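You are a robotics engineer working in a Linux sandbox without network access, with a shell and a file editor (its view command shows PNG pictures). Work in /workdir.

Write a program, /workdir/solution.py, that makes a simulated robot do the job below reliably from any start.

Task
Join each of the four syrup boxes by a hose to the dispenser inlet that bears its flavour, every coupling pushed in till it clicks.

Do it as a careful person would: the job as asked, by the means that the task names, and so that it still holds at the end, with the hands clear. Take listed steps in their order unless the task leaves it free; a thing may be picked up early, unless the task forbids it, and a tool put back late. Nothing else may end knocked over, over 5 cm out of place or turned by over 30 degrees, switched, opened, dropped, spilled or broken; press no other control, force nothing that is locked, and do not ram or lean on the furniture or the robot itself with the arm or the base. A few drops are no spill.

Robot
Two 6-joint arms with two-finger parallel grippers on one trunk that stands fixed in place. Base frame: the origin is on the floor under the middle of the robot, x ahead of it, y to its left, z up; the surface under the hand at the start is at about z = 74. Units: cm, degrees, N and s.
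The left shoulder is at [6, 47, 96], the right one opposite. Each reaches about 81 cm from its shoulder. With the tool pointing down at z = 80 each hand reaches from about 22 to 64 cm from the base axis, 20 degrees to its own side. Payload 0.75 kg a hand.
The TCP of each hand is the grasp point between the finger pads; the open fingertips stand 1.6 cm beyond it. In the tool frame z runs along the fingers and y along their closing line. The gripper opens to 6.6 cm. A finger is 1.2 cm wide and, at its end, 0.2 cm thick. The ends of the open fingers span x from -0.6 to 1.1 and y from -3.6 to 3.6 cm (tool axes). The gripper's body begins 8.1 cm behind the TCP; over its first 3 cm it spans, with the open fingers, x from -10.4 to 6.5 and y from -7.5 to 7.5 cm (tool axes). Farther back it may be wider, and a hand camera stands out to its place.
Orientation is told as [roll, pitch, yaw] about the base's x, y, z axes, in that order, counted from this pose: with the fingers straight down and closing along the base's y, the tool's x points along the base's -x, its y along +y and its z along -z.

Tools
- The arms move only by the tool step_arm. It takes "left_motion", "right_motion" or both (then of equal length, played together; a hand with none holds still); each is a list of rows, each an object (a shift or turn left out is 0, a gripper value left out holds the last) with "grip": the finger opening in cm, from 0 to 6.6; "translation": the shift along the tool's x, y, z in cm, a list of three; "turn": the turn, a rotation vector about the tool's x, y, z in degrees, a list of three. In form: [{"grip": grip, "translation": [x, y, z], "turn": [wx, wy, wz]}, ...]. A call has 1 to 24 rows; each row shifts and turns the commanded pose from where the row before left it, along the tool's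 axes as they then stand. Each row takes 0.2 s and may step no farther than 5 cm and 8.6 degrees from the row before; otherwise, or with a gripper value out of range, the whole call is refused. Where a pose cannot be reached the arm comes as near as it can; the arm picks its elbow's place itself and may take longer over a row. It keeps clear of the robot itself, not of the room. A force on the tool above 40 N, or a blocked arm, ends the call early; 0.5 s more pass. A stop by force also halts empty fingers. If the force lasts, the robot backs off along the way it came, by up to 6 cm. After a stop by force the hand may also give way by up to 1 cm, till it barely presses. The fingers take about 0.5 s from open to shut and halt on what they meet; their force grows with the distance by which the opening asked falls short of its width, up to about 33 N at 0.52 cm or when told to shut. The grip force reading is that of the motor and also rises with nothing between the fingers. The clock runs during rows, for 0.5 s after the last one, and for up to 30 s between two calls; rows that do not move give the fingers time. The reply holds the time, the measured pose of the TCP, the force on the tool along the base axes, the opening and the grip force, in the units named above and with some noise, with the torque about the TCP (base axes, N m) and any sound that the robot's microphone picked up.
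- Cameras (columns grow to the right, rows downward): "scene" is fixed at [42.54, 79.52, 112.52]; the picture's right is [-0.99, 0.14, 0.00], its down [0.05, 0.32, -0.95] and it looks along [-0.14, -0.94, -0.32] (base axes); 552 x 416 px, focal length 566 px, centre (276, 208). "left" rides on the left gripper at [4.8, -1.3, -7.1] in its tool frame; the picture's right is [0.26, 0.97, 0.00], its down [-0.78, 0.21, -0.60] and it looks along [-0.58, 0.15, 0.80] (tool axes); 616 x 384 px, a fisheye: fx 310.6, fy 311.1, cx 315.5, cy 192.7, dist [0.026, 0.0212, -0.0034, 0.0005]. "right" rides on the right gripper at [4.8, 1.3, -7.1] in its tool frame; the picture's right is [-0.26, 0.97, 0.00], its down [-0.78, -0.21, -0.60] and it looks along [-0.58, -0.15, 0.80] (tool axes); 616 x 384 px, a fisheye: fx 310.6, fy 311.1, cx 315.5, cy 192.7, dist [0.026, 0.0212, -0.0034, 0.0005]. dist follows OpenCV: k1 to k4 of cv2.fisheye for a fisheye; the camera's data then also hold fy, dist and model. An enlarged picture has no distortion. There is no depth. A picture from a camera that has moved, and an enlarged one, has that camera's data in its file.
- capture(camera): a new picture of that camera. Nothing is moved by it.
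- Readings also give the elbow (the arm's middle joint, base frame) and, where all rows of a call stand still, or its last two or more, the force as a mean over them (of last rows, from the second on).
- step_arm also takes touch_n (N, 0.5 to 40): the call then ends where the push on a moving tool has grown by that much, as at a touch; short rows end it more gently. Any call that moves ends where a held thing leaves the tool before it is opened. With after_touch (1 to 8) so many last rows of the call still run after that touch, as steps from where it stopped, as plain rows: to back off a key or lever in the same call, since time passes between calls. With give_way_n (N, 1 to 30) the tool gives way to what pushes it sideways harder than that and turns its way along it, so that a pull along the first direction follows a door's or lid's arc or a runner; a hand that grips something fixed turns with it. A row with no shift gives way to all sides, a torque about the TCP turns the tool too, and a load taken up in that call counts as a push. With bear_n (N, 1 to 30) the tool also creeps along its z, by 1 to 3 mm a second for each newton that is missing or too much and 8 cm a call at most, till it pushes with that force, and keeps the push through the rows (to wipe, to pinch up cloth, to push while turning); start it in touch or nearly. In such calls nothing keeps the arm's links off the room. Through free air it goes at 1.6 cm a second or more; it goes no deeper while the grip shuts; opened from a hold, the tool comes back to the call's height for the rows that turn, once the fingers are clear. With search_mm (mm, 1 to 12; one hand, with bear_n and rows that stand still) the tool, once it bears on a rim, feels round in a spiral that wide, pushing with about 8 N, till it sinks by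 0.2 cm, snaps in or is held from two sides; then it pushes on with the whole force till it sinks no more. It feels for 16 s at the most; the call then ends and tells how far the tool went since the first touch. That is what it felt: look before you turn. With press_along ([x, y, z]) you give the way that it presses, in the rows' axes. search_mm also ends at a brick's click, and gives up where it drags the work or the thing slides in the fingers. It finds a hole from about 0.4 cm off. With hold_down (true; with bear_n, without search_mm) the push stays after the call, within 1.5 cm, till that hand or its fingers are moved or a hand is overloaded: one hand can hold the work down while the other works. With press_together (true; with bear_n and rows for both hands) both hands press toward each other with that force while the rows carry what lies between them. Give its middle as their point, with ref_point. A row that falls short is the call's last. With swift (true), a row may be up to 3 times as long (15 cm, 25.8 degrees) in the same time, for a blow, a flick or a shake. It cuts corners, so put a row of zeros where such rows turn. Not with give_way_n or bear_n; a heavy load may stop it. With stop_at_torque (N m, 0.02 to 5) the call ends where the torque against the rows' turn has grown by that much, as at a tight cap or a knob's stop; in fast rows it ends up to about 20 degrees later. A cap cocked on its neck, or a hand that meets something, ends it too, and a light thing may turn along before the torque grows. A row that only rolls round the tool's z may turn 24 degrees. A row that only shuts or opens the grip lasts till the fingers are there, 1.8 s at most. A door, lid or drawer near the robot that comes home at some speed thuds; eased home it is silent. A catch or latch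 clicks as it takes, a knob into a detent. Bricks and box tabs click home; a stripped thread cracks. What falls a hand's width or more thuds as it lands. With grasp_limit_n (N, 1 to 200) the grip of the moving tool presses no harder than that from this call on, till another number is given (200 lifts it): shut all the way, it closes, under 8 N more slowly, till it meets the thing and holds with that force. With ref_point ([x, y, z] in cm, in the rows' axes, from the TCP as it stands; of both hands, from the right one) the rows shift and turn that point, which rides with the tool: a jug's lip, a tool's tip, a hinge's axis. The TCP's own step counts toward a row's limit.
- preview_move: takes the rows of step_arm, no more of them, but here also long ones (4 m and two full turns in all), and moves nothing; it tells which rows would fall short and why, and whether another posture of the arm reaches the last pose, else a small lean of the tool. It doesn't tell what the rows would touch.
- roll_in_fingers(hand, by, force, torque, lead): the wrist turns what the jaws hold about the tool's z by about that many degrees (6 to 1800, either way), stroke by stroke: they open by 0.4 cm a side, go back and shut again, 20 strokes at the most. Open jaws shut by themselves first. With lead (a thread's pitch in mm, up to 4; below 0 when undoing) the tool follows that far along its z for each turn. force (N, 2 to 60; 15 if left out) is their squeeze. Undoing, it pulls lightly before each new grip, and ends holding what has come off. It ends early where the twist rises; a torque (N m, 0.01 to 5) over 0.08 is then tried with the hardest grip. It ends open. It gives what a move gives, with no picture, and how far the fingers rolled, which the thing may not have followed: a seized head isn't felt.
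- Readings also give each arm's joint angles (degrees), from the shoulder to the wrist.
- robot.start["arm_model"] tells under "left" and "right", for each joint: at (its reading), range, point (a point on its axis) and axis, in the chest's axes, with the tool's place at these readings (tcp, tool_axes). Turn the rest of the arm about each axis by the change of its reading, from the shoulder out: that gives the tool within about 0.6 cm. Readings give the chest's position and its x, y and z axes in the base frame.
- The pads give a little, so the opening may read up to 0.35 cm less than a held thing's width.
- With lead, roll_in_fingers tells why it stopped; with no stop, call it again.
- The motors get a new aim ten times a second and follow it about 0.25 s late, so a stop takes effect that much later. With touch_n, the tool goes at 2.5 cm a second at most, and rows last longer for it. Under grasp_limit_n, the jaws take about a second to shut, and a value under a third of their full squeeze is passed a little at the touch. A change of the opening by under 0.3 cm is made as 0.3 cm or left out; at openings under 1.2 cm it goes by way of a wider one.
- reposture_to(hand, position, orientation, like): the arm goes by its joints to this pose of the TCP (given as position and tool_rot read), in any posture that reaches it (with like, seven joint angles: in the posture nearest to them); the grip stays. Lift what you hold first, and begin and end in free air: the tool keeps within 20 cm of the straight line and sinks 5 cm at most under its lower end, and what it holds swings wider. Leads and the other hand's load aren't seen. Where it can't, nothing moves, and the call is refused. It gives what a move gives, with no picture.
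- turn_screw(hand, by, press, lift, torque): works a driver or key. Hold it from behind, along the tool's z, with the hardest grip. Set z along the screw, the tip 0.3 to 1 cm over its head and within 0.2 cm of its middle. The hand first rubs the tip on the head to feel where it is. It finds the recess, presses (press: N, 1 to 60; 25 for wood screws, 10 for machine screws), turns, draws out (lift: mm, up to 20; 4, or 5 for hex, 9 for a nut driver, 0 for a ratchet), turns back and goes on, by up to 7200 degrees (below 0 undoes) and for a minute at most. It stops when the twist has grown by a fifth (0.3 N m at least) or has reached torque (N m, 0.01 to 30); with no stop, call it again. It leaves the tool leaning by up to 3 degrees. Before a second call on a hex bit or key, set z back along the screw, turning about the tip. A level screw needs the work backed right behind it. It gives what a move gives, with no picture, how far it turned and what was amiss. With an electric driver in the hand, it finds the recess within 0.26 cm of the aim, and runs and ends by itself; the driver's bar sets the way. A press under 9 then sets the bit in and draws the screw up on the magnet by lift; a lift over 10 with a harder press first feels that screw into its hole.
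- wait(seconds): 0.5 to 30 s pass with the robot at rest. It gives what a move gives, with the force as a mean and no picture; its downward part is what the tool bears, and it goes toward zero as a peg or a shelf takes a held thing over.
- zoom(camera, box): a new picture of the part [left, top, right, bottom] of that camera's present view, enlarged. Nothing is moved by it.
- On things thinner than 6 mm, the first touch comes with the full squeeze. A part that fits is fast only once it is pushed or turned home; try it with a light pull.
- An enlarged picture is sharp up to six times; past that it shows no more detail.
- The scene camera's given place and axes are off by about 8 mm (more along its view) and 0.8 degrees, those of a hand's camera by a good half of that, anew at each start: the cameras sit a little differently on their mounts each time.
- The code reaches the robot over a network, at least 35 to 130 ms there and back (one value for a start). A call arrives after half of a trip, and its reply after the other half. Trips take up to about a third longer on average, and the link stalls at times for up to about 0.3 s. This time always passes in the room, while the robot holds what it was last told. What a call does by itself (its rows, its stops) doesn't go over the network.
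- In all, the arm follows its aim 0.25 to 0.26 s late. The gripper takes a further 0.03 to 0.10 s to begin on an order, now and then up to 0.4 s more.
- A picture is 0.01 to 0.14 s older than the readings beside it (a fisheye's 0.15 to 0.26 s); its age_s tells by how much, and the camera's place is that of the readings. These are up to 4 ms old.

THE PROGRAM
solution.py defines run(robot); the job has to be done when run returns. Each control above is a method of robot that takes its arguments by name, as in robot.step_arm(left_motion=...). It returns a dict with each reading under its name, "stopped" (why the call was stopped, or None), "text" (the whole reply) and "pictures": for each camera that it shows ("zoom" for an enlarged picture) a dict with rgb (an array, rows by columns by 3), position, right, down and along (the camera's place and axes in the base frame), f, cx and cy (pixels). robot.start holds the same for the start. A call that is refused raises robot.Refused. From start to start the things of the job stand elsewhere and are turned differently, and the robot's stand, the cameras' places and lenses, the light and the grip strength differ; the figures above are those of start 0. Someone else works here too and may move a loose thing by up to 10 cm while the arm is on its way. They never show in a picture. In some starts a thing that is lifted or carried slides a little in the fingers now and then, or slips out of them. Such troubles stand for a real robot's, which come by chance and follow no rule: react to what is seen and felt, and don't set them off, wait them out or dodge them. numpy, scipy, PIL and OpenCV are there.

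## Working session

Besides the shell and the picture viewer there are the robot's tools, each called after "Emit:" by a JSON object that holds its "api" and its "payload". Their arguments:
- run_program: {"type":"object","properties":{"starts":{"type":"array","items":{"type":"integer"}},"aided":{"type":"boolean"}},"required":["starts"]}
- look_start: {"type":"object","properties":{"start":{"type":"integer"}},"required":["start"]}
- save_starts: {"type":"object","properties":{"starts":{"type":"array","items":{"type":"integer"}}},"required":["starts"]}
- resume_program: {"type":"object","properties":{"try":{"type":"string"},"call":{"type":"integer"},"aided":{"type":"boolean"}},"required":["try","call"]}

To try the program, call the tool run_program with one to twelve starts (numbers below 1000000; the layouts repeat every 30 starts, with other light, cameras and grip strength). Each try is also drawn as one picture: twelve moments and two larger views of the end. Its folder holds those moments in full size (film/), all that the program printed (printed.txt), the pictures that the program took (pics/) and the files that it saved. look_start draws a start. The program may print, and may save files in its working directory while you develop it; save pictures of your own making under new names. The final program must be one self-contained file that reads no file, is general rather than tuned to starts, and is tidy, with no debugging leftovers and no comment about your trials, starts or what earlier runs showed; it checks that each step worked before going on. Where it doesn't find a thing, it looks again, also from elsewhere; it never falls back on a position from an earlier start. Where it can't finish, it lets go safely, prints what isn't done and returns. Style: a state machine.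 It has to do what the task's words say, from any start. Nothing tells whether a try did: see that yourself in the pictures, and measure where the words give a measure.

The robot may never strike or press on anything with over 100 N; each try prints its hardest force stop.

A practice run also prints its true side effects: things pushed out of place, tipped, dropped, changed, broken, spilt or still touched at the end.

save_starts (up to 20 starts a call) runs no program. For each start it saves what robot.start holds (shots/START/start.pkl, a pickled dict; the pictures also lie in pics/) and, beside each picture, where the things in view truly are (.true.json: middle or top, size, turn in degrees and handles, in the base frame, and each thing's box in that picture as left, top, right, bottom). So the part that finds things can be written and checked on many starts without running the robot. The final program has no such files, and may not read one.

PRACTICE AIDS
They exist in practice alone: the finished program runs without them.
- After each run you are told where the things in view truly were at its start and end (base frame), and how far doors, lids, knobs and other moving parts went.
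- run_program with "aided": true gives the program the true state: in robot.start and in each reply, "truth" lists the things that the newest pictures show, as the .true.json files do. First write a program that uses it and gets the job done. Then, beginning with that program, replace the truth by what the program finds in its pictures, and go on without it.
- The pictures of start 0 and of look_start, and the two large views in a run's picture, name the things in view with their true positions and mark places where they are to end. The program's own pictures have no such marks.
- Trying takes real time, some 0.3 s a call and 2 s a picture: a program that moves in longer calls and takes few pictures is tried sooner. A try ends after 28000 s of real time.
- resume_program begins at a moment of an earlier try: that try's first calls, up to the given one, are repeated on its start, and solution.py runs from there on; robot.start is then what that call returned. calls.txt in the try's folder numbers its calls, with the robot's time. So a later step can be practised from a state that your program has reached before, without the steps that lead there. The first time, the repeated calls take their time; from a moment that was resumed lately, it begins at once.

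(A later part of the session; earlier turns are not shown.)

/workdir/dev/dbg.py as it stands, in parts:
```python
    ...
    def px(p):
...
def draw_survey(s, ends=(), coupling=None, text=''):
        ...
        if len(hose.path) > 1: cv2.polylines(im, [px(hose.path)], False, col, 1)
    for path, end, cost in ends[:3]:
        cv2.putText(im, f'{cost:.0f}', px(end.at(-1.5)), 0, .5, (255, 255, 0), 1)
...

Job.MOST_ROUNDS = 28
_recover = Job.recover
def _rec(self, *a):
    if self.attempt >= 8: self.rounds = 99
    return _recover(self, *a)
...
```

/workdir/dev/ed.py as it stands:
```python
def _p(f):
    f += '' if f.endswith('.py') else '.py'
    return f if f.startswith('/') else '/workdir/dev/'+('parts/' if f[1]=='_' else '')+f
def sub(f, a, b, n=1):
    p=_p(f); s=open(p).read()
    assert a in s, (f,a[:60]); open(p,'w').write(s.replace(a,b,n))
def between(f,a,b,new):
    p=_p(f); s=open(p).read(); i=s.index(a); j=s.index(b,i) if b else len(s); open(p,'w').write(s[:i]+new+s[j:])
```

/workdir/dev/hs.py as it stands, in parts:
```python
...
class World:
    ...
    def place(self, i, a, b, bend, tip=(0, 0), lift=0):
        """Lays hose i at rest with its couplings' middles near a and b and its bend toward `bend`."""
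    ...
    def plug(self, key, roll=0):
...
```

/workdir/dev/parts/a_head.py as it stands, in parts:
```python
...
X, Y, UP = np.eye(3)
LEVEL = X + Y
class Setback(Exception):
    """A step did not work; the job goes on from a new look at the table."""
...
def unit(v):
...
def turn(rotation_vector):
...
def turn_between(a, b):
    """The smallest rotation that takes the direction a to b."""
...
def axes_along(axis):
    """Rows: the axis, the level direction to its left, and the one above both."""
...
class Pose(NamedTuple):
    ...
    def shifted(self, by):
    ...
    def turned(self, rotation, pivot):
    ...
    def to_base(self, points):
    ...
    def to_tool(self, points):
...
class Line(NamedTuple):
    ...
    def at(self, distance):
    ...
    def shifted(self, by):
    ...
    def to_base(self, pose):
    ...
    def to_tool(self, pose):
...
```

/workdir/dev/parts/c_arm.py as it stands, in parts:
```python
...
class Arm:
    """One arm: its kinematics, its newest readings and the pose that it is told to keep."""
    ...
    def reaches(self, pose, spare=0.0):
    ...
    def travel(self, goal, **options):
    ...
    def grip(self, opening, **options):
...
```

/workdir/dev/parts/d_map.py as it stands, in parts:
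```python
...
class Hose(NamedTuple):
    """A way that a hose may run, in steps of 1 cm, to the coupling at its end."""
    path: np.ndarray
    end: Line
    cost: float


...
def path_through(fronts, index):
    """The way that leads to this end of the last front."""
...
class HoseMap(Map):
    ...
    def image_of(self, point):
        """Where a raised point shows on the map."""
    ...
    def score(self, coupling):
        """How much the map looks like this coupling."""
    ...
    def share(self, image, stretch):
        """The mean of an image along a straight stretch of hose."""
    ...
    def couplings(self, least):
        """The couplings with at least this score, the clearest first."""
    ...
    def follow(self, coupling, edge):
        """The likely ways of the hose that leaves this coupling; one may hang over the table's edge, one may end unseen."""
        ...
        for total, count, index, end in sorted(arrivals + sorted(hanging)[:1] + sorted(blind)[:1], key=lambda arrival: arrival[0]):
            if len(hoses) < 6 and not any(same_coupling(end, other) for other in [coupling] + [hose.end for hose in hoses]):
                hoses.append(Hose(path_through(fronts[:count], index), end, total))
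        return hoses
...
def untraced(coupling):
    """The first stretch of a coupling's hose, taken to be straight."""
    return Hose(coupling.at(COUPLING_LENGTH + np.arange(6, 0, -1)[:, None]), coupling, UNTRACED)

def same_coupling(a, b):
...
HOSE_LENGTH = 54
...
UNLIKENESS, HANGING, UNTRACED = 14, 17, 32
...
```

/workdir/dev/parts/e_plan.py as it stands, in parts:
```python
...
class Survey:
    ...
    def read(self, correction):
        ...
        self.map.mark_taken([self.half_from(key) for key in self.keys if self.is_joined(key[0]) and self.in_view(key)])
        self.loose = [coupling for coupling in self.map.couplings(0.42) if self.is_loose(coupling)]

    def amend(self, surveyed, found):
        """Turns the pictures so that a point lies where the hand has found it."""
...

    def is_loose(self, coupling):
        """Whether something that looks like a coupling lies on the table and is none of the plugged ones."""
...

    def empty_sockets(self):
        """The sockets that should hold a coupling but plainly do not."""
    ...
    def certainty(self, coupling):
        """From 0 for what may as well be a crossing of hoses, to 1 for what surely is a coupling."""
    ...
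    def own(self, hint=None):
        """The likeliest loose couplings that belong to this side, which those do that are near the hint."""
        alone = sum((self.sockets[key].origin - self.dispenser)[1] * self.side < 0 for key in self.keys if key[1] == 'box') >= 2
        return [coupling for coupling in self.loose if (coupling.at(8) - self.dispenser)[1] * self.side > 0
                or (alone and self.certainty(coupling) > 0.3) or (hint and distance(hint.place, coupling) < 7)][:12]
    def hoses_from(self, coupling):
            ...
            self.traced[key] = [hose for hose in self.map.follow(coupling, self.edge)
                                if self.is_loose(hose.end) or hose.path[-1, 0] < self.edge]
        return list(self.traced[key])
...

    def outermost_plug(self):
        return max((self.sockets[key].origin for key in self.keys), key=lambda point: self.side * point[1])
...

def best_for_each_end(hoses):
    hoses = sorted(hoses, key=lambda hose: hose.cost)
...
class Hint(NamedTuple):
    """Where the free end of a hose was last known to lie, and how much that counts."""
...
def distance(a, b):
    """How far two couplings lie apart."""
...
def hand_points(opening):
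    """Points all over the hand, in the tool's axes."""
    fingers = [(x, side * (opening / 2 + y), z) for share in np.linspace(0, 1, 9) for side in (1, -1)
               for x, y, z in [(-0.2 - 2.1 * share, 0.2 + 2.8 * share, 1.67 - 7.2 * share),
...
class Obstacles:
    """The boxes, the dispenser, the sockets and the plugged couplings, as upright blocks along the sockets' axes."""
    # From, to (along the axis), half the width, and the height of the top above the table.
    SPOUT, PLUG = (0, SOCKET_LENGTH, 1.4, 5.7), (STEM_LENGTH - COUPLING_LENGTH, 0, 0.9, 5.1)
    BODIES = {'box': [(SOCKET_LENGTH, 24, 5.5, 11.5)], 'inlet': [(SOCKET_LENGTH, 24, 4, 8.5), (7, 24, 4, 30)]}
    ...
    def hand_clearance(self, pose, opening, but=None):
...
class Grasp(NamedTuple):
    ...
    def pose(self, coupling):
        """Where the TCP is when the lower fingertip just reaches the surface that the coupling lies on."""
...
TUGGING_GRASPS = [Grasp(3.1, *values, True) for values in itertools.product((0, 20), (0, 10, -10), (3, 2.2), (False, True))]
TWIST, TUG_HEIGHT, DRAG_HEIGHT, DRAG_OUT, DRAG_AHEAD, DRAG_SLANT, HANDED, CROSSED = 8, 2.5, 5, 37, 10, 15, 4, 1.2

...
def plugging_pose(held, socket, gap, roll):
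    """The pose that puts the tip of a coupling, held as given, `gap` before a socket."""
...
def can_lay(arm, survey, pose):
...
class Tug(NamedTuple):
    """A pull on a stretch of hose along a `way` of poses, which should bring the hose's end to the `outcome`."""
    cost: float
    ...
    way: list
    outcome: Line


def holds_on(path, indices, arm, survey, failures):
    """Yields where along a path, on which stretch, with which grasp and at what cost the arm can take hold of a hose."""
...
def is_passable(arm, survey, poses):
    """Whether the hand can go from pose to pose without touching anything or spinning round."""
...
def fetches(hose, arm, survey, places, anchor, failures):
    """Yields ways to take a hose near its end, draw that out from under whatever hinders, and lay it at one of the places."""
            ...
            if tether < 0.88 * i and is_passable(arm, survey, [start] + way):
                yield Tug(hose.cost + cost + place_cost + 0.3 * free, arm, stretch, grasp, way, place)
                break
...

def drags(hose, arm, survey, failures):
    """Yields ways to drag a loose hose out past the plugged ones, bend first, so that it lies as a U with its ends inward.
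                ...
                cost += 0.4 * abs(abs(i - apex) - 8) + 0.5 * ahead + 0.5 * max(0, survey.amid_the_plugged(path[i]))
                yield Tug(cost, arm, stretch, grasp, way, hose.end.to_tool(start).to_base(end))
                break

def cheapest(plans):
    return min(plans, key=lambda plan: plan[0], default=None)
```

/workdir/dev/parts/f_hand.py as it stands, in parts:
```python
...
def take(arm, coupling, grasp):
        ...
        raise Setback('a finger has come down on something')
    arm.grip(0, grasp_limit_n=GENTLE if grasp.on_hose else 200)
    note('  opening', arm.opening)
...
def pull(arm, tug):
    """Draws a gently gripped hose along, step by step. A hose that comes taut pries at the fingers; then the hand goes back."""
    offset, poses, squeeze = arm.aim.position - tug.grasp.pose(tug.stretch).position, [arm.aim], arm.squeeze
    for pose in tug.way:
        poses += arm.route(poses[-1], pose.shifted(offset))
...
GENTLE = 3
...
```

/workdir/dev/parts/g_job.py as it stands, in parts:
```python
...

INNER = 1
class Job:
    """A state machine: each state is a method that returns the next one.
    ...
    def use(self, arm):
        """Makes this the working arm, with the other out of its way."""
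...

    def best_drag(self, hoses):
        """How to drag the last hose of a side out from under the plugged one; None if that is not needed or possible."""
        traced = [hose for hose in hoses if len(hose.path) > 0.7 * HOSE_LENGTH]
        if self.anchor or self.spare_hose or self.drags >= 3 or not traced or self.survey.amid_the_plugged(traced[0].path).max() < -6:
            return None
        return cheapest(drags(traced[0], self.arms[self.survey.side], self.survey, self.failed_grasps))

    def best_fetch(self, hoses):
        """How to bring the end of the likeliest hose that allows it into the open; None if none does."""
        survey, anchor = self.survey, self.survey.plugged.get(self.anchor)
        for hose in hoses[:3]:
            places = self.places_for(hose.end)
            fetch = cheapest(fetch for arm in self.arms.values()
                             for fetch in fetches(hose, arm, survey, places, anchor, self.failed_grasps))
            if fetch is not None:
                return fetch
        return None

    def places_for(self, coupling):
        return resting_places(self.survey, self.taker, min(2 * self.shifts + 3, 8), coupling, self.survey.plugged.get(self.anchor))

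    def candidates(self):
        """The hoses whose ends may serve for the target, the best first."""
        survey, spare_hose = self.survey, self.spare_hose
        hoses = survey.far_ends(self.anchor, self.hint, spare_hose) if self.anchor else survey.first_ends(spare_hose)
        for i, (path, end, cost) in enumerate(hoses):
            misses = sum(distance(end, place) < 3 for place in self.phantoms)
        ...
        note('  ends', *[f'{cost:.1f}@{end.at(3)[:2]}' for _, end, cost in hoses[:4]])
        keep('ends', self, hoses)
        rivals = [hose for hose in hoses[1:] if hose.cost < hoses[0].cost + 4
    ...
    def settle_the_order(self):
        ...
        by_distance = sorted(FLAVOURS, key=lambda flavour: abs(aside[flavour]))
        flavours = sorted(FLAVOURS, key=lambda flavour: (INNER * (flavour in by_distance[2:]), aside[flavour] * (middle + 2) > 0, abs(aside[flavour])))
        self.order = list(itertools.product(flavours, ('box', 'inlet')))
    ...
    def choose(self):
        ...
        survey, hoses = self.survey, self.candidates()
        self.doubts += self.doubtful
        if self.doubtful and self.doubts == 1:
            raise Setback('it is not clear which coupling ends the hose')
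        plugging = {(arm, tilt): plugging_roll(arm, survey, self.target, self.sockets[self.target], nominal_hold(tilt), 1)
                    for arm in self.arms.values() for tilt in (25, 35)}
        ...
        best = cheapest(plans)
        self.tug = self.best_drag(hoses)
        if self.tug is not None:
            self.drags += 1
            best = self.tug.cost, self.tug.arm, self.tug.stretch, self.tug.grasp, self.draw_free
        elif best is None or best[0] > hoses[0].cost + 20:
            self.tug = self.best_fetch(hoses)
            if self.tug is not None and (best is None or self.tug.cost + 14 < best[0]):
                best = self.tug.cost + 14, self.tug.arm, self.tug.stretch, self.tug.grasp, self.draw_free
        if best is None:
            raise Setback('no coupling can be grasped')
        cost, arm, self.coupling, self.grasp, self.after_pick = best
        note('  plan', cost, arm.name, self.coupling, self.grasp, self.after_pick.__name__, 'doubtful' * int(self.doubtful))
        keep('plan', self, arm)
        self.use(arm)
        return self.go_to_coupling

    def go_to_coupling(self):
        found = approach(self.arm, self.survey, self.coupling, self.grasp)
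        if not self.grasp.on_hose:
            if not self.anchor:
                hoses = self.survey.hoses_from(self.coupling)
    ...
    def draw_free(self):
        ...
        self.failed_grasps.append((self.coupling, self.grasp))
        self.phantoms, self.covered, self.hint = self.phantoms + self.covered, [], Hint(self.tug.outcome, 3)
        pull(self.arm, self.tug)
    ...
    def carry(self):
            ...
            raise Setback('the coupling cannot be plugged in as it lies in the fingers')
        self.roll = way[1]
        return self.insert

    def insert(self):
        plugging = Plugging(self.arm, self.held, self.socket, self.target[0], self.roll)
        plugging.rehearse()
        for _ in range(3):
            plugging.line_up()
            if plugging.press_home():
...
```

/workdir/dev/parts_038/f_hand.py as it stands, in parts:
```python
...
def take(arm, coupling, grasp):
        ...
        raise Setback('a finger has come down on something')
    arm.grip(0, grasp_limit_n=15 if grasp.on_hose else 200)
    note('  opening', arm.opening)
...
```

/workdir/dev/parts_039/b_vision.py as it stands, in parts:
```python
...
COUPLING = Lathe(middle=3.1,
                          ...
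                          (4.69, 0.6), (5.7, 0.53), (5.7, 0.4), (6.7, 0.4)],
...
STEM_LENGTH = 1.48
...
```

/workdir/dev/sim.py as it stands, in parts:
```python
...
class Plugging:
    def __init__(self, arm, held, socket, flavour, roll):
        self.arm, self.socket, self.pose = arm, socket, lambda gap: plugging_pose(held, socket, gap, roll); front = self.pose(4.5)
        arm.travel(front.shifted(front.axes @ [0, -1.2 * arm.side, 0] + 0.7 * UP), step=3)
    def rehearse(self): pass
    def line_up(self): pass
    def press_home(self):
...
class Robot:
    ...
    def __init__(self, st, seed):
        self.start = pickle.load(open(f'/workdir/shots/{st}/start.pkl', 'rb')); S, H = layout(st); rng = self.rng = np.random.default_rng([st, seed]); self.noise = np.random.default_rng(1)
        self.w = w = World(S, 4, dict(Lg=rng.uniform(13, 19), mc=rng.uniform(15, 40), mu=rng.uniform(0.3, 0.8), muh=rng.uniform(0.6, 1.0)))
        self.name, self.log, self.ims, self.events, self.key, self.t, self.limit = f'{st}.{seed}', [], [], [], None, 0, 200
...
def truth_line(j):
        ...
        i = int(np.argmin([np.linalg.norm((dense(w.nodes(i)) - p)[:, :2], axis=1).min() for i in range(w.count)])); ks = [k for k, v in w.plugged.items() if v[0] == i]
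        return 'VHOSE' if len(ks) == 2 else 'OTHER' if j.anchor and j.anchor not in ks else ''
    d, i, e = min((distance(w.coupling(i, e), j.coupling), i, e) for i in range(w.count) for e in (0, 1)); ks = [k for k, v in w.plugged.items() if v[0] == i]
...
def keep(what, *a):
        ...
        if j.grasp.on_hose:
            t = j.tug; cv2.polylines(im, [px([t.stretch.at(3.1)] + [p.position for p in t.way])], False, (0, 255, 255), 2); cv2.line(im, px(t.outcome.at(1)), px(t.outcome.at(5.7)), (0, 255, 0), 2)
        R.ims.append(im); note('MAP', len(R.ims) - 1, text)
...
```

```bash
cd /workdir/dev; cat > /tmp/e2.py <<'EOF'
import sys; sys.path.insert(0,'/workdir/dev')
from ed import *
sub('d_map','''    """A way that a hose may run, in steps of 1 cm, to the coupling at its end."""
    path: np.ndarray
    end: Line
    cost: float
''','''    """A way that a hose may run, in steps of 1 cm, from one coupling to the other."""
    start: Line
    path: np.ndarray
    end: Line
    cost: float

    def dearer(self, by):
        return self._replace(cost=self.cost + by)
''')
sub('d_map',"hoses.append(Hose(path_through(fronts[:count], index), end, total))","hoses.append(Hose(coupling, path_through(fronts[:count], index), end, total))")
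sub('d_map',"""            if len(hoses) < 6 and not any(same_coupling(end, other) for other in [coupling] + [hose.end for hose in hoses]):""",
"""            if len(hoses) < 6 and not any(same_coupling(end, hose.end) for hose in hoses):""")
sub('d_map',"return Hose(coupling.at(COUPLING_LENGTH + np.arange(6, 0, -1)[:, None]), coupling, UNTRACED)","return Hose(coupling, coupling.at(COUPLING_LENGTH + np.arange(6, 0, -1)[:, None]), coupling, UNTRACED)")
between('e_plan',"    def is_loose(self, coupling):","    def empty_sockets",'''    def is_loose(self, coupling, beside=None):
        """Whether something that looks like a coupling lies on the table and is none of the plugged ones.

        It may lie right under the plugged one that is named `beside`.
        """
        middle = coupling.at(COUPLING.middle)
        for other in self.plugged.values():
            along, aside, _ = axes_along(other.axis) @ (middle - self.map.image_of(other.at(COUPLING.middle)))
            in_line = abs(along) < 5 and abs(aside) < 2 and abs(coupling.axis @ other.axis) > 0.8
            if other is not beside and (in_line or np.hypot(along, aside) < 1.5):
                return False
        if self.certainty(coupling) == 0 and self.map.share(self.map.taken, coupling) > 0.6:
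            return False
        return self.edge - 2 < middle[0] < self.dispenser[0] + 4

''')
sub('e_plan','''                                if self.is_loose(hose.end) or hose.path[-1, 0] < self.edge]''','''                                if self.is_loose(hose.end, coupling) or hose.path[-1, 0] < self.edge]''')
between('e_plan',"    def outermost_plug(self):","def best_for_each_end",'''    def outward(self, points):
        """How far points lie out from the middle of the dispenser, toward this side."""
        return self.side * (points[..., 1] - self.dispenser[1])

    def unlikeness(self, coupling):
        return UNLIKENESS * (1 - self.map.score(coupling))

    def first_ends(self, spare_hose):
        """The hoses whose ends may go to a box, the best first.

        Of two hoses the front one goes first, since the rear one's other end would be pushed off the table. Of a hose's
        ends the one goes first from which it will curve toward the inlets without a loop.
        """
        ends = []
        for coupling in self.own():
            stub = untraced(coupling)
            hose = min(self.hoses_from(coupling) + [stub._replace(path=stub.path[::-1])], key=lambda hose: hose.cost)
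            steps = np.diff(hose.path, axis=0)
            curve = self.side * np.cross(steps[:-1], steps[1:])[:, 2].sum()
            cost = (1 - 0.7 * self.certainty(coupling)) * (hose.cost + self.unlikeness(coupling)) + 4 * np.clip(1 - curve, 0, 2)
            cost += spare_hose * max(0, self.dispenser[0] - 8 - coupling.origin[0])
            ends.append(Hose(hose.end, hose.path[::-1], coupling, cost))
        return best_for_each_end(ends)[:4]

    def left_over(self, *used):
        """What it costs to leave the other plain couplings of this side unaccounted for."""
        return 12 * sum(certainty for coupling, certainty in self.plain if not any(same_coupling(coupling, end) for end in used))

    def second_hoses(self, hose):
        """The ways that another, loose hose may run besides this one."""
        return [way.dearer(self.unlikeness(way.start) + 0.5 * (cdist(way.path, hose.path).min(1) < 0.6).sum()
                           + self.left_over(hose.end, way.start, way.end))
                for coupling in self.own() for way in self.hoses_from(coupling)
                if not (same_coupling(way.start, hose.end) or same_coupling(way.end, hose.end))]

    def far_ends(self, key, hint, spare_hose):
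        """The ways that the hose may run that is plugged in here, the likeliest first.

        A way costs what it costs by itself, plus the best account of the couplings that are then left over.
        """
        ends = []
        for hose in self.hoses_from(self.plugged[key]) + [untraced(end).dearer(self.unlikeness(end)) for end in self.own(hint)]:
            accounts = [way.cost for way in self.second_hoses(hose)] if spare_hose else []
            hose = hose.dearer(min(accounts + [UNTRACED * spare_hose + self.left_over(hose.end)]))
            hose = hose._replace(end=next((coupling for coupling in self.loose if same_coupling(coupling, hose.end)), hose.end))
            ends.append(hose.dearer(-hint.weight * np.exp(-(distance(hint.place, hose.end) / 6) ** 2) if hint else 0))
        return best_for_each_end(ends)


''')
sub('e_plan','''        self.loose = [coupling for coupling in self.map.couplings(0.42) if self.is_loose(coupling)]
''','''        self.loose = [coupling for coupling in self.map.couplings(0.42) if self.is_loose(coupling)]
        self.plain = [(coupling, self.certainty(coupling)) for coupling in self.own() if self.certainty(coupling) > 0]
''')
sub('e_plan',"(coupling.at(8) - self.dispenser)[1] * self.side > 0","self.outward(coupling.at(8)) > 0")
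sub('e_plan',"sum((self.sockets[key].origin - self.dispenser)[1] * self.side < 0 for key","sum(self.outward(self.sockets[key].origin) < 0 for key")
# hand points, lead
sub('e_plan','''    fingers = [(x, side * (opening / 2 + y), z) for share in np.linspace(0, 1, 9) for side in (1, -1)''','''    fingers = [(x, side * (opening / 2 + y), z) for share in np.linspace(0, 1, 9) for side in (1, 0, -1)''')
sub('e_plan','''    """Points all over the hand, in the tool's axes."""''','''    """Points all over the hand and between its fingers, in the tool's axes."""''')
sub('e_plan',"(STEM_LENGTH - COUPLING_LENGTH, 0, 0.9, 5.1)","(STEM_LENGTH - COUPLING_LENGTH - 5, 0, 0.9, 5.1)")
sub('e_plan','''the sockets and the plugged couplings, as upright''','''the sockets and the plugged hoses' ends, as upright''')
between('e_plan',"def drags(hose","def cheapest",'''def drags(hose, others, arm, survey, failures):
    """Yields ways to drag a loose hose out past the plugged ones, bend first, so that it lies as a U with its ends inward.

    The fingers take a leg of the U, since they would flatten the bend, and keep away from the `others`, which are points.
    """
    path, inward = hose.path * LEVEL, -survey.side * Y
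    apex = np.linalg.norm(path - (path[0] + path[-1]) / 2, axis=1).argmax()
    legs = inward @ turn(np.radians(-DRAG_SLANT) * survey.side * UP)
    rotation = turn_between(unit(path.mean(0) - path[apex]), legs)
    goal = np.array([max(survey.edge + DRAG_AHEAD, Arm.TRUNK_FRONT + 12), survey.dispenser[1], 0]) - DRAG_OUT * inward
    for i, stretch, grasp, cost in holds_on(path, range(3, len(path) - 3, 2), arm, survey, failures):
        for ahead in range(0, 12, 3):
            start = grasp.pose(stretch)
            end = start.turned(rotation, path[apex]).shifted(goal + ahead * X - path[apex])
            way = [start.shifted(TUG_HEIGHT * UP), end.shifted(8 * legs + DRAG_HEIGHT * UP), end.shifted(-2 * legs + DRAG_HEIGHT * UP),
                   end.shifted(0.5 * UP)]
            if can_lay(arm, survey, end) and is_passable(arm, survey, [start] + way):
                cost += 0.4 * abs(abs(i - apex) - 8) + 0.5 * ahead + 0.5 * max(0, 22 - survey.outward(path[i]))
                cost += 2 * max(0, 4 - np.linalg.norm(others * LEVEL - path[i], axis=1).min(initial=4))
                yield Tug(cost, arm, stretch, grasp, way, hose.end.to_tool(start).to_base(end))
                break


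''')
sub('e_plan',"DRAG_SLANT, HANDED, CROSSED = 8, 2.5, 5, 37, 10, 15, 4, 1.2","DRAG_SLANT = 8, 2.5, 5, 57, 10, 15") if 0 else sub('e_plan',"DRAG_SLANT, HANDED, CROSSED = 8, 2.5, 5, 37, 10, 15, 4, 1.2","DRAG_SLANT = 8, 2.5, 5, 57, 10, 15")
between('g_job',"    def best_drag(self, hoses):","    def places_for",'''    def best_drag(self, hoses):
        """How to drag the second hose of a side out of the first one's way; None if that is not needed or possible."""
        survey, others = self.survey, np.zeros((0, 3))
        if self.drags >= 3 or bool(self.anchor) != self.spare_hose:
            return None
        if self.anchor:
            others, hoses = hoses[0].path, sorted(survey.second_hoses(hoses[0]), key=lambda hose: hose.cost)
            hoses = [hose for hose in hoses[:1] if hose.cost < UNTRACED and self.drags < DRAGS_BETWEEN]
        traced = [hose for hose in hoses if len(hose.path) > 0.7 * HOSE_LENGTH]
        if not traced or survey.outward(traced[0].path).min() > 25:
            return None
        return cheapest(drags(traced[0], others, self.arms[survey.side], survey, self.failed_grasps))

    def best_fetch(self, hoses):
        """How to bring the end of the likeliest hose that allows it into the open; None if none does."""
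        survey, anchor = self.survey, self.survey.plugged.get(self.anchor)
        for hose in [hose for hose in hoses[:3] if hose.cost < hoses[0].cost + 8 or not self.anchor]:
            places = self.places_for(hose.end)
            fetch = cheapest(fetch for arm in self.arms.values()
                             for fetch in fetches(hose, arm, survey, places, anchor, self.failed_grasps))
            if fetch is not None:
                return fetch
        return None

''')
sub('g_job',"INNER = 1\n","DRAGS_BETWEEN = 1\n")
sub('g_job',"INNER * (flavour in by_distance[2:])","flavour in by_distance[2:]")
between('g_job',"        for i, (path, end, cost) in enumerate(hoses):","        keep('ends'",'''        hoses = [hose.dearer(8 * (1 - survey.certainty(hose.end)) * sum(distance(hose.end, place) < 3 for place in self.phantoms))
                 for hose in hoses]
        hoses.sort(key=lambda hose: hose.cost)
        note('  ends', *[f'{hose.cost:.1f}@{hose.end.at(3)[:2]}' for hose in hoses[:4]])
''')
sub('g_job','''        self.doubts += self.doubtful
        if self.doubtful and self.doubts == 1:
            raise Setback('it is not clear which coupling ends the hose')
''','''        self.tug = self.best_drag(hoses) if hoses else None
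        if self.tug is not None:
            self.drags += 1
            return self.settle_on(self.tug.arm, self.tug.stretch, self.tug.grasp, self.draw_free)
        self.doubts += self.doubtful
        if self.doubtful and self.doubts == 1:
            raise Setback('it is not clear which coupling ends the hose')
''')
between('g_job',"        self.tug = self.best_drag(hoses)\n","    def go_to_coupling",'''        if best is None or best[0] > hoses[0].cost + 20:
            self.tug = self.best_fetch(hoses)
            if self.tug is not None and (best is None or self.tug.cost + 14 < best[0]):
                return self.settle_on(self.tug.arm, self.tug.stretch, self.tug.grasp, self.draw_free)
        if best is None:
            raise Setback('no coupling can be grasped')
        return self.settle_on(*best[1:])

    def settle_on(self, arm, coupling, grasp, after_pick):
        self.coupling, self.grasp, self.after_pick = coupling, grasp, after_pick
        note('  plan', 0.0, arm.name, self.coupling, self.grasp, self.after_pick.__name__, 'doubtful' * int(self.doubtful))
        keep('plan', self, arm)
        self.use(arm)
        return self.go_to_coupling

''')
sub('g_job','''self.phantoms, self.covered, self.hint = self.phantoms + self.covered, [], Hint(self.tug.outcome, 3)''','''self.phantoms, self.covered, self.hint = self.phantoms + self.covered, [], self.tug.hint or self.hint''')
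sub('e_plan','''    """A pull on a stretch of hose along a `way` of poses, which should bring the hose's end to the `outcome`."""''','''    """A pull on a stretch of hose along a `way` of poses; the `hint` tells where that should bring a coupling that is sought."""''')
sub('e_plan',"    outcome: Line\n","    hint: Hint = None\n")
sub('e_plan',"arm, stretch, grasp, way, place)","arm, stretch, grasp, way, Hint(place, 3))")
sub('e_plan',"yield Tug(cost, arm, stretch, grasp, way, hose.end.to_tool(start).to_base(end))","yield Tug(cost, arm, stretch, grasp, way)")
# two-stage grip
sub('f_hand',"    arm.grip(0, grasp_limit_n=GENTLE if grasp.on_hose else 200)","    arm.grip(0, grasp_limit_n=15 if grasp.on_hose else 200)")
sub('f_hand','''    offset, poses, squeeze = arm.aim.position - tug.grasp.pose(tug.stretch).position, [arm.aim], arm.squeeze
''','''    offset = arm.aim.position - tug.grasp.pose(tug.stretch).position
    arm.follow([arm.aim.shifted(UP)], grasp_limit_n=GENTLE)
    note('  squeeze', arm.squeeze, arm.opening)
    poses, squeeze = [arm.aim], arm.squeeze
''')
# lateral approach
sub('f_hand','''    def __init__(self, arm, held, socket, flavour, roll):
        self.arm, self.held, self.socket, self.roll = arm, held, socket, roll
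        front = self.pose(4.5)
        arm.travel(front.shifted(front.axes @ [0, -1.2 * arm.side, 0] + 0.7 * UP), step=3)
''','''    def __init__(self, arm, held, socket, flavour, roll):
        self.arm, self.held, self.socket, self.roll = arm, held, socket, roll
        front = self.pose(4.5)
        arm.travel(front.shifted(front.axes @ [0, -1.2 * arm.side, 0] + 0.7 * UP), step=3)
''')
sub('g_job','''        self.roll = way[1]
        return self.insert
''','''        self.roll = way[1]
        if kind == 'box' and not self.spare_hose:
            # The hose's other end hangs under the hand; it is set down aside, where it will stay clear of the plug.
            aside = plugging_pose(self.held, self.socket, 5.5, self.roll).shifted(UP - ASIDE * self.survey.side * Y)
            if arm.reaches(aside) and self.survey.obstacles.hand_clearance(aside, 2) > 1:
                arm.travel(aside, step=3)
        return self.insert
''')
sub('g_job',"DRAGS_BETWEEN = 1\n","DRAGS_BETWEEN, ASIDE = 1, 7\n")
sub('dbg.py',"for path, end, cost in ends[:3]:","for _, path, end, cost in ends[:3]:")
sub('dbg.py',"; cv2.line(im, px(t.outcome.at(1)), px(t.outcome.at(5.7)), (0, 255, 0), 2)","; t.hint and cv2.line(im, px(t.hint.place.at(1)), px(t.hint.place.at(5.7)), (0, 255, 0), 2)")
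sub('sim.py',"; cv2.line(im, px(t.outcome.at(1)), px(t.outcome.at(5.7)), (0, 255, 0), 2)","; t.hint and cv2.line(im, px(t.hint.place.at(1)), px(t.hint.place.at(5.7)), (0, 255, 0), 2)")
sub('sim.py',"'OTHER' if j.anchor and j.anchor not in ks else ''","'OTHER' if j.anchor and (j.anchor in ks) == (len(j.tug.way) == 4) else ''")
sub('sim.py',"dict(Lg=rng.uniform(13, 19), mc=rng.uniform(15, 40), mu=rng.uniform(0.3, 0.8)","dict(Lg=rng.uniform(14, 19), mc=rng.uniform(10, 25), mu=rng.uniform(0.5, 0.9)")
sub('dbg.py',"if self.attempt >= 8:","if self.attempt >= 10:")
sub('dbg.py',"Job.MOST_ROUNDS = 28","Job.MOST_ROUNDS = 32")
EOF
python3 /tmp/e2.py; cd /workdir; export OMP_NUM_THREADS=1 OPENBLAS_NUM_THREADS=1; grep -n "amid_the\|outermost\|\.outcome" dev/parts/*; (python3 dev/sim.py e all.1 > tmp/e.log 2>&1 &) ; sleep 420; cat tmp/e.log; python3 dev/sr.py e all | cut -c1-300
```

```text
WARNING: Nan, Inf or huge value in QACC at DOF 57. The simulation is unstable. Time = 35.4680.

e ok 7/9 steps 15.1 time 83 {'guard': 2, 'LOST': 1, 'slip': 2} {'drag': 18, 'shift': 8, 'fetch': 22, '!go_t:coudoeopewhe': 2, '!draw:hoscau': 7, '?': 1, '!choo:cougra': 7, '!pick:helthileftoo': 2, '!carr:helthileftoo': 3}
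0.1 ok 0:gb L|gi L drag|gi L shift|gi R|4:mb R|mi R drag|mi L shift|mi L|8:lb L|li L shift|li R|pb R|12:pi R fetch|pi R
1.1 ok 0:gb L|gi L drag|gi R|mb R|4:mi R drag|mi R fetch|mi R|lb L|8:li L shift|li R|pb R|pi R
2.1 ok 0:gb L|gi L drag|gi R|mb R|4:mi R drag|mi R|lb L|li L fetch|8:li R|!go_t:coudoeopewhe|li L fetch|li R|!go_t:coudoeopewhe|li L fetch|12:li R|pb R|pi R fetch|pi R
3.1 BAD LOST guard 0:gb L|gi L drag|gi L shift|gi L fetch|!draw:hoscau
4.1 BAD guard 0:mb R|mi R drag|mi L|gb L|4:gi L drag ?|!choo:cougra|!choo:cougra|!choo:cougra|8:gi L fetch|!draw:hoscau|!choo:cougra|gi L fetch|!draw:hoscau|!choo:cougra|12:gi L fetch|!draw:hoscau|gi L fetch|gi L fetch|!draw:hoscau|!choo:cougra|16:!choo:cougra|gi L fetch|!draw:hoscau|gi L fetch|!dra
5.1 ok 0:mb R|mi R drag|mi R shift|mi L|4:gb L|gi L drag|gi R|pb R|8:pi R|lb L|li L fetch|li L
6.1 ok slip 0:gb L|gi L drag|gi R|!pick:helthileftoo|gi R|4:mb R|mi R drag|mi R fetch|mi L|8:lb L|li L fetch|li L|pb R|12:pi R fetch|pi R
7.1 ok slip 0:mb R|mi R drag|mi R shift|mi L|4:gb L|gi L drag|gi R|pb R|!carr:helthileftoo|8:pb R|!carr:helthileftoo|pb R drag|pb R|!pick:helthileftoo|pb R|12:pi R fetch|pi R|lb L|li L fetch|16:li L|!carr:helthileftoo|li L fetch|li L
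8.1 ok 0:gb L|gi L drag|gi R|mb R|4:mi R drag|mi R|lb L|li L shift|8:li L|pb R|pi R fetch|pi R
```

```bash
cd /workdir; export OMP_NUM_THREADS=1 OPENBLAS_NUM_THREADS=1; ps aux | grep sim.py | head -3; python3 dev/sr.py e all; wc -l dev/parts/*
```

```text
e ok 7/9 steps 15.1 time 83 {'LOST': 1, 'guard': 2, 'slip': 2} {'drag': 18, 'shift': 8, 'fetch': 22, '!go_t:coudoeopewhe': 2, '!draw:hoscau': 7, '?': 1, '!choo:cougra': 7, '!pick:helthileftoo': 2, '!carr:helthileftoo': 3}
0.1 ok 0:gb L|gi L drag|gi L shift|gi R|4:mb R|mi R drag|mi L shift|mi L|8:lb L|li L shift|li R|pb R|12:pi R fetch|pi R
1.1 ok 0:gb L|gi L drag|gi R|mb R|4:mi R drag|mi R fetch|mi R|lb L|8:li L shift|li R|pb R|pi R
2.1 ok 0:gb L|gi L drag|gi R|mb R|4:mi R drag|mi R|lb L|li L fetch|8:li R|!go_t:coudoeopewhe|li L fetch|li R|!go_t:coudoeopewhe|li L fetch|12:li R|pb R|pi R fetch|pi R
3.1 BAD LOST guard 0:gb L|gi L drag|gi L shift|gi L fetch|!draw:hoscau
4.1 BAD guard 0:mb R|mi R drag|mi L|gb L|4:gi L drag ?|!choo:cougra|!choo:cougra|!choo:cougra|8:gi L fetch|!draw:hoscau|!choo:cougra|gi L fetch|!draw:hoscau|!choo:cougra|12:gi L fetch|!draw:hoscau|gi L fetch|gi L fetch|!draw:hoscau|!choo:cougra|16:!choo:cougra|gi L fetch|!draw:hoscau|gi L fetch|!draw:hoscau
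5.1 ok 0:mb R|mi R drag|mi R shift|mi L|4:gb L|gi L drag|gi R|pb R|8:pi R|lb L|li L fetch|li L
6.1 ok slip 0:gb L|gi L drag|gi R|!pick:helthileftoo|gi R|4:mb R|mi R drag|mi R fetch|mi L|8:lb L|li L fetch|li L|pb R|12:pi R fetch|pi R
7.1 ok slip 0:mb R|mi R drag|mi R shift|mi L|4:gb L|gi L drag|gi R|pb R|!carr:helthileftoo|8:pb R|!carr:helthileftoo|pb R drag|pb R|!pick:helthileftoo|pb R|12:pi R fetch|pi R|lb L|li L fetch|16:li L|!carr:helthileftoo|li L fetch|li L
8.1 ok 0:gb L|gi L drag|gi R|mb R|4:mi R drag|mi R|lb L|li L shift|8:li L|pb R|pi R fetch|pi R
  117 dev/parts/a_head.py
  263 dev/parts/b_vision.py
  172 dev/parts/c_arm.py
  281 dev/parts/d_map.py
  446 dev/parts/e_plan.py
  297 dev/parts/f_hand.py
  293 dev/parts/g_job.py
 1869 total
```

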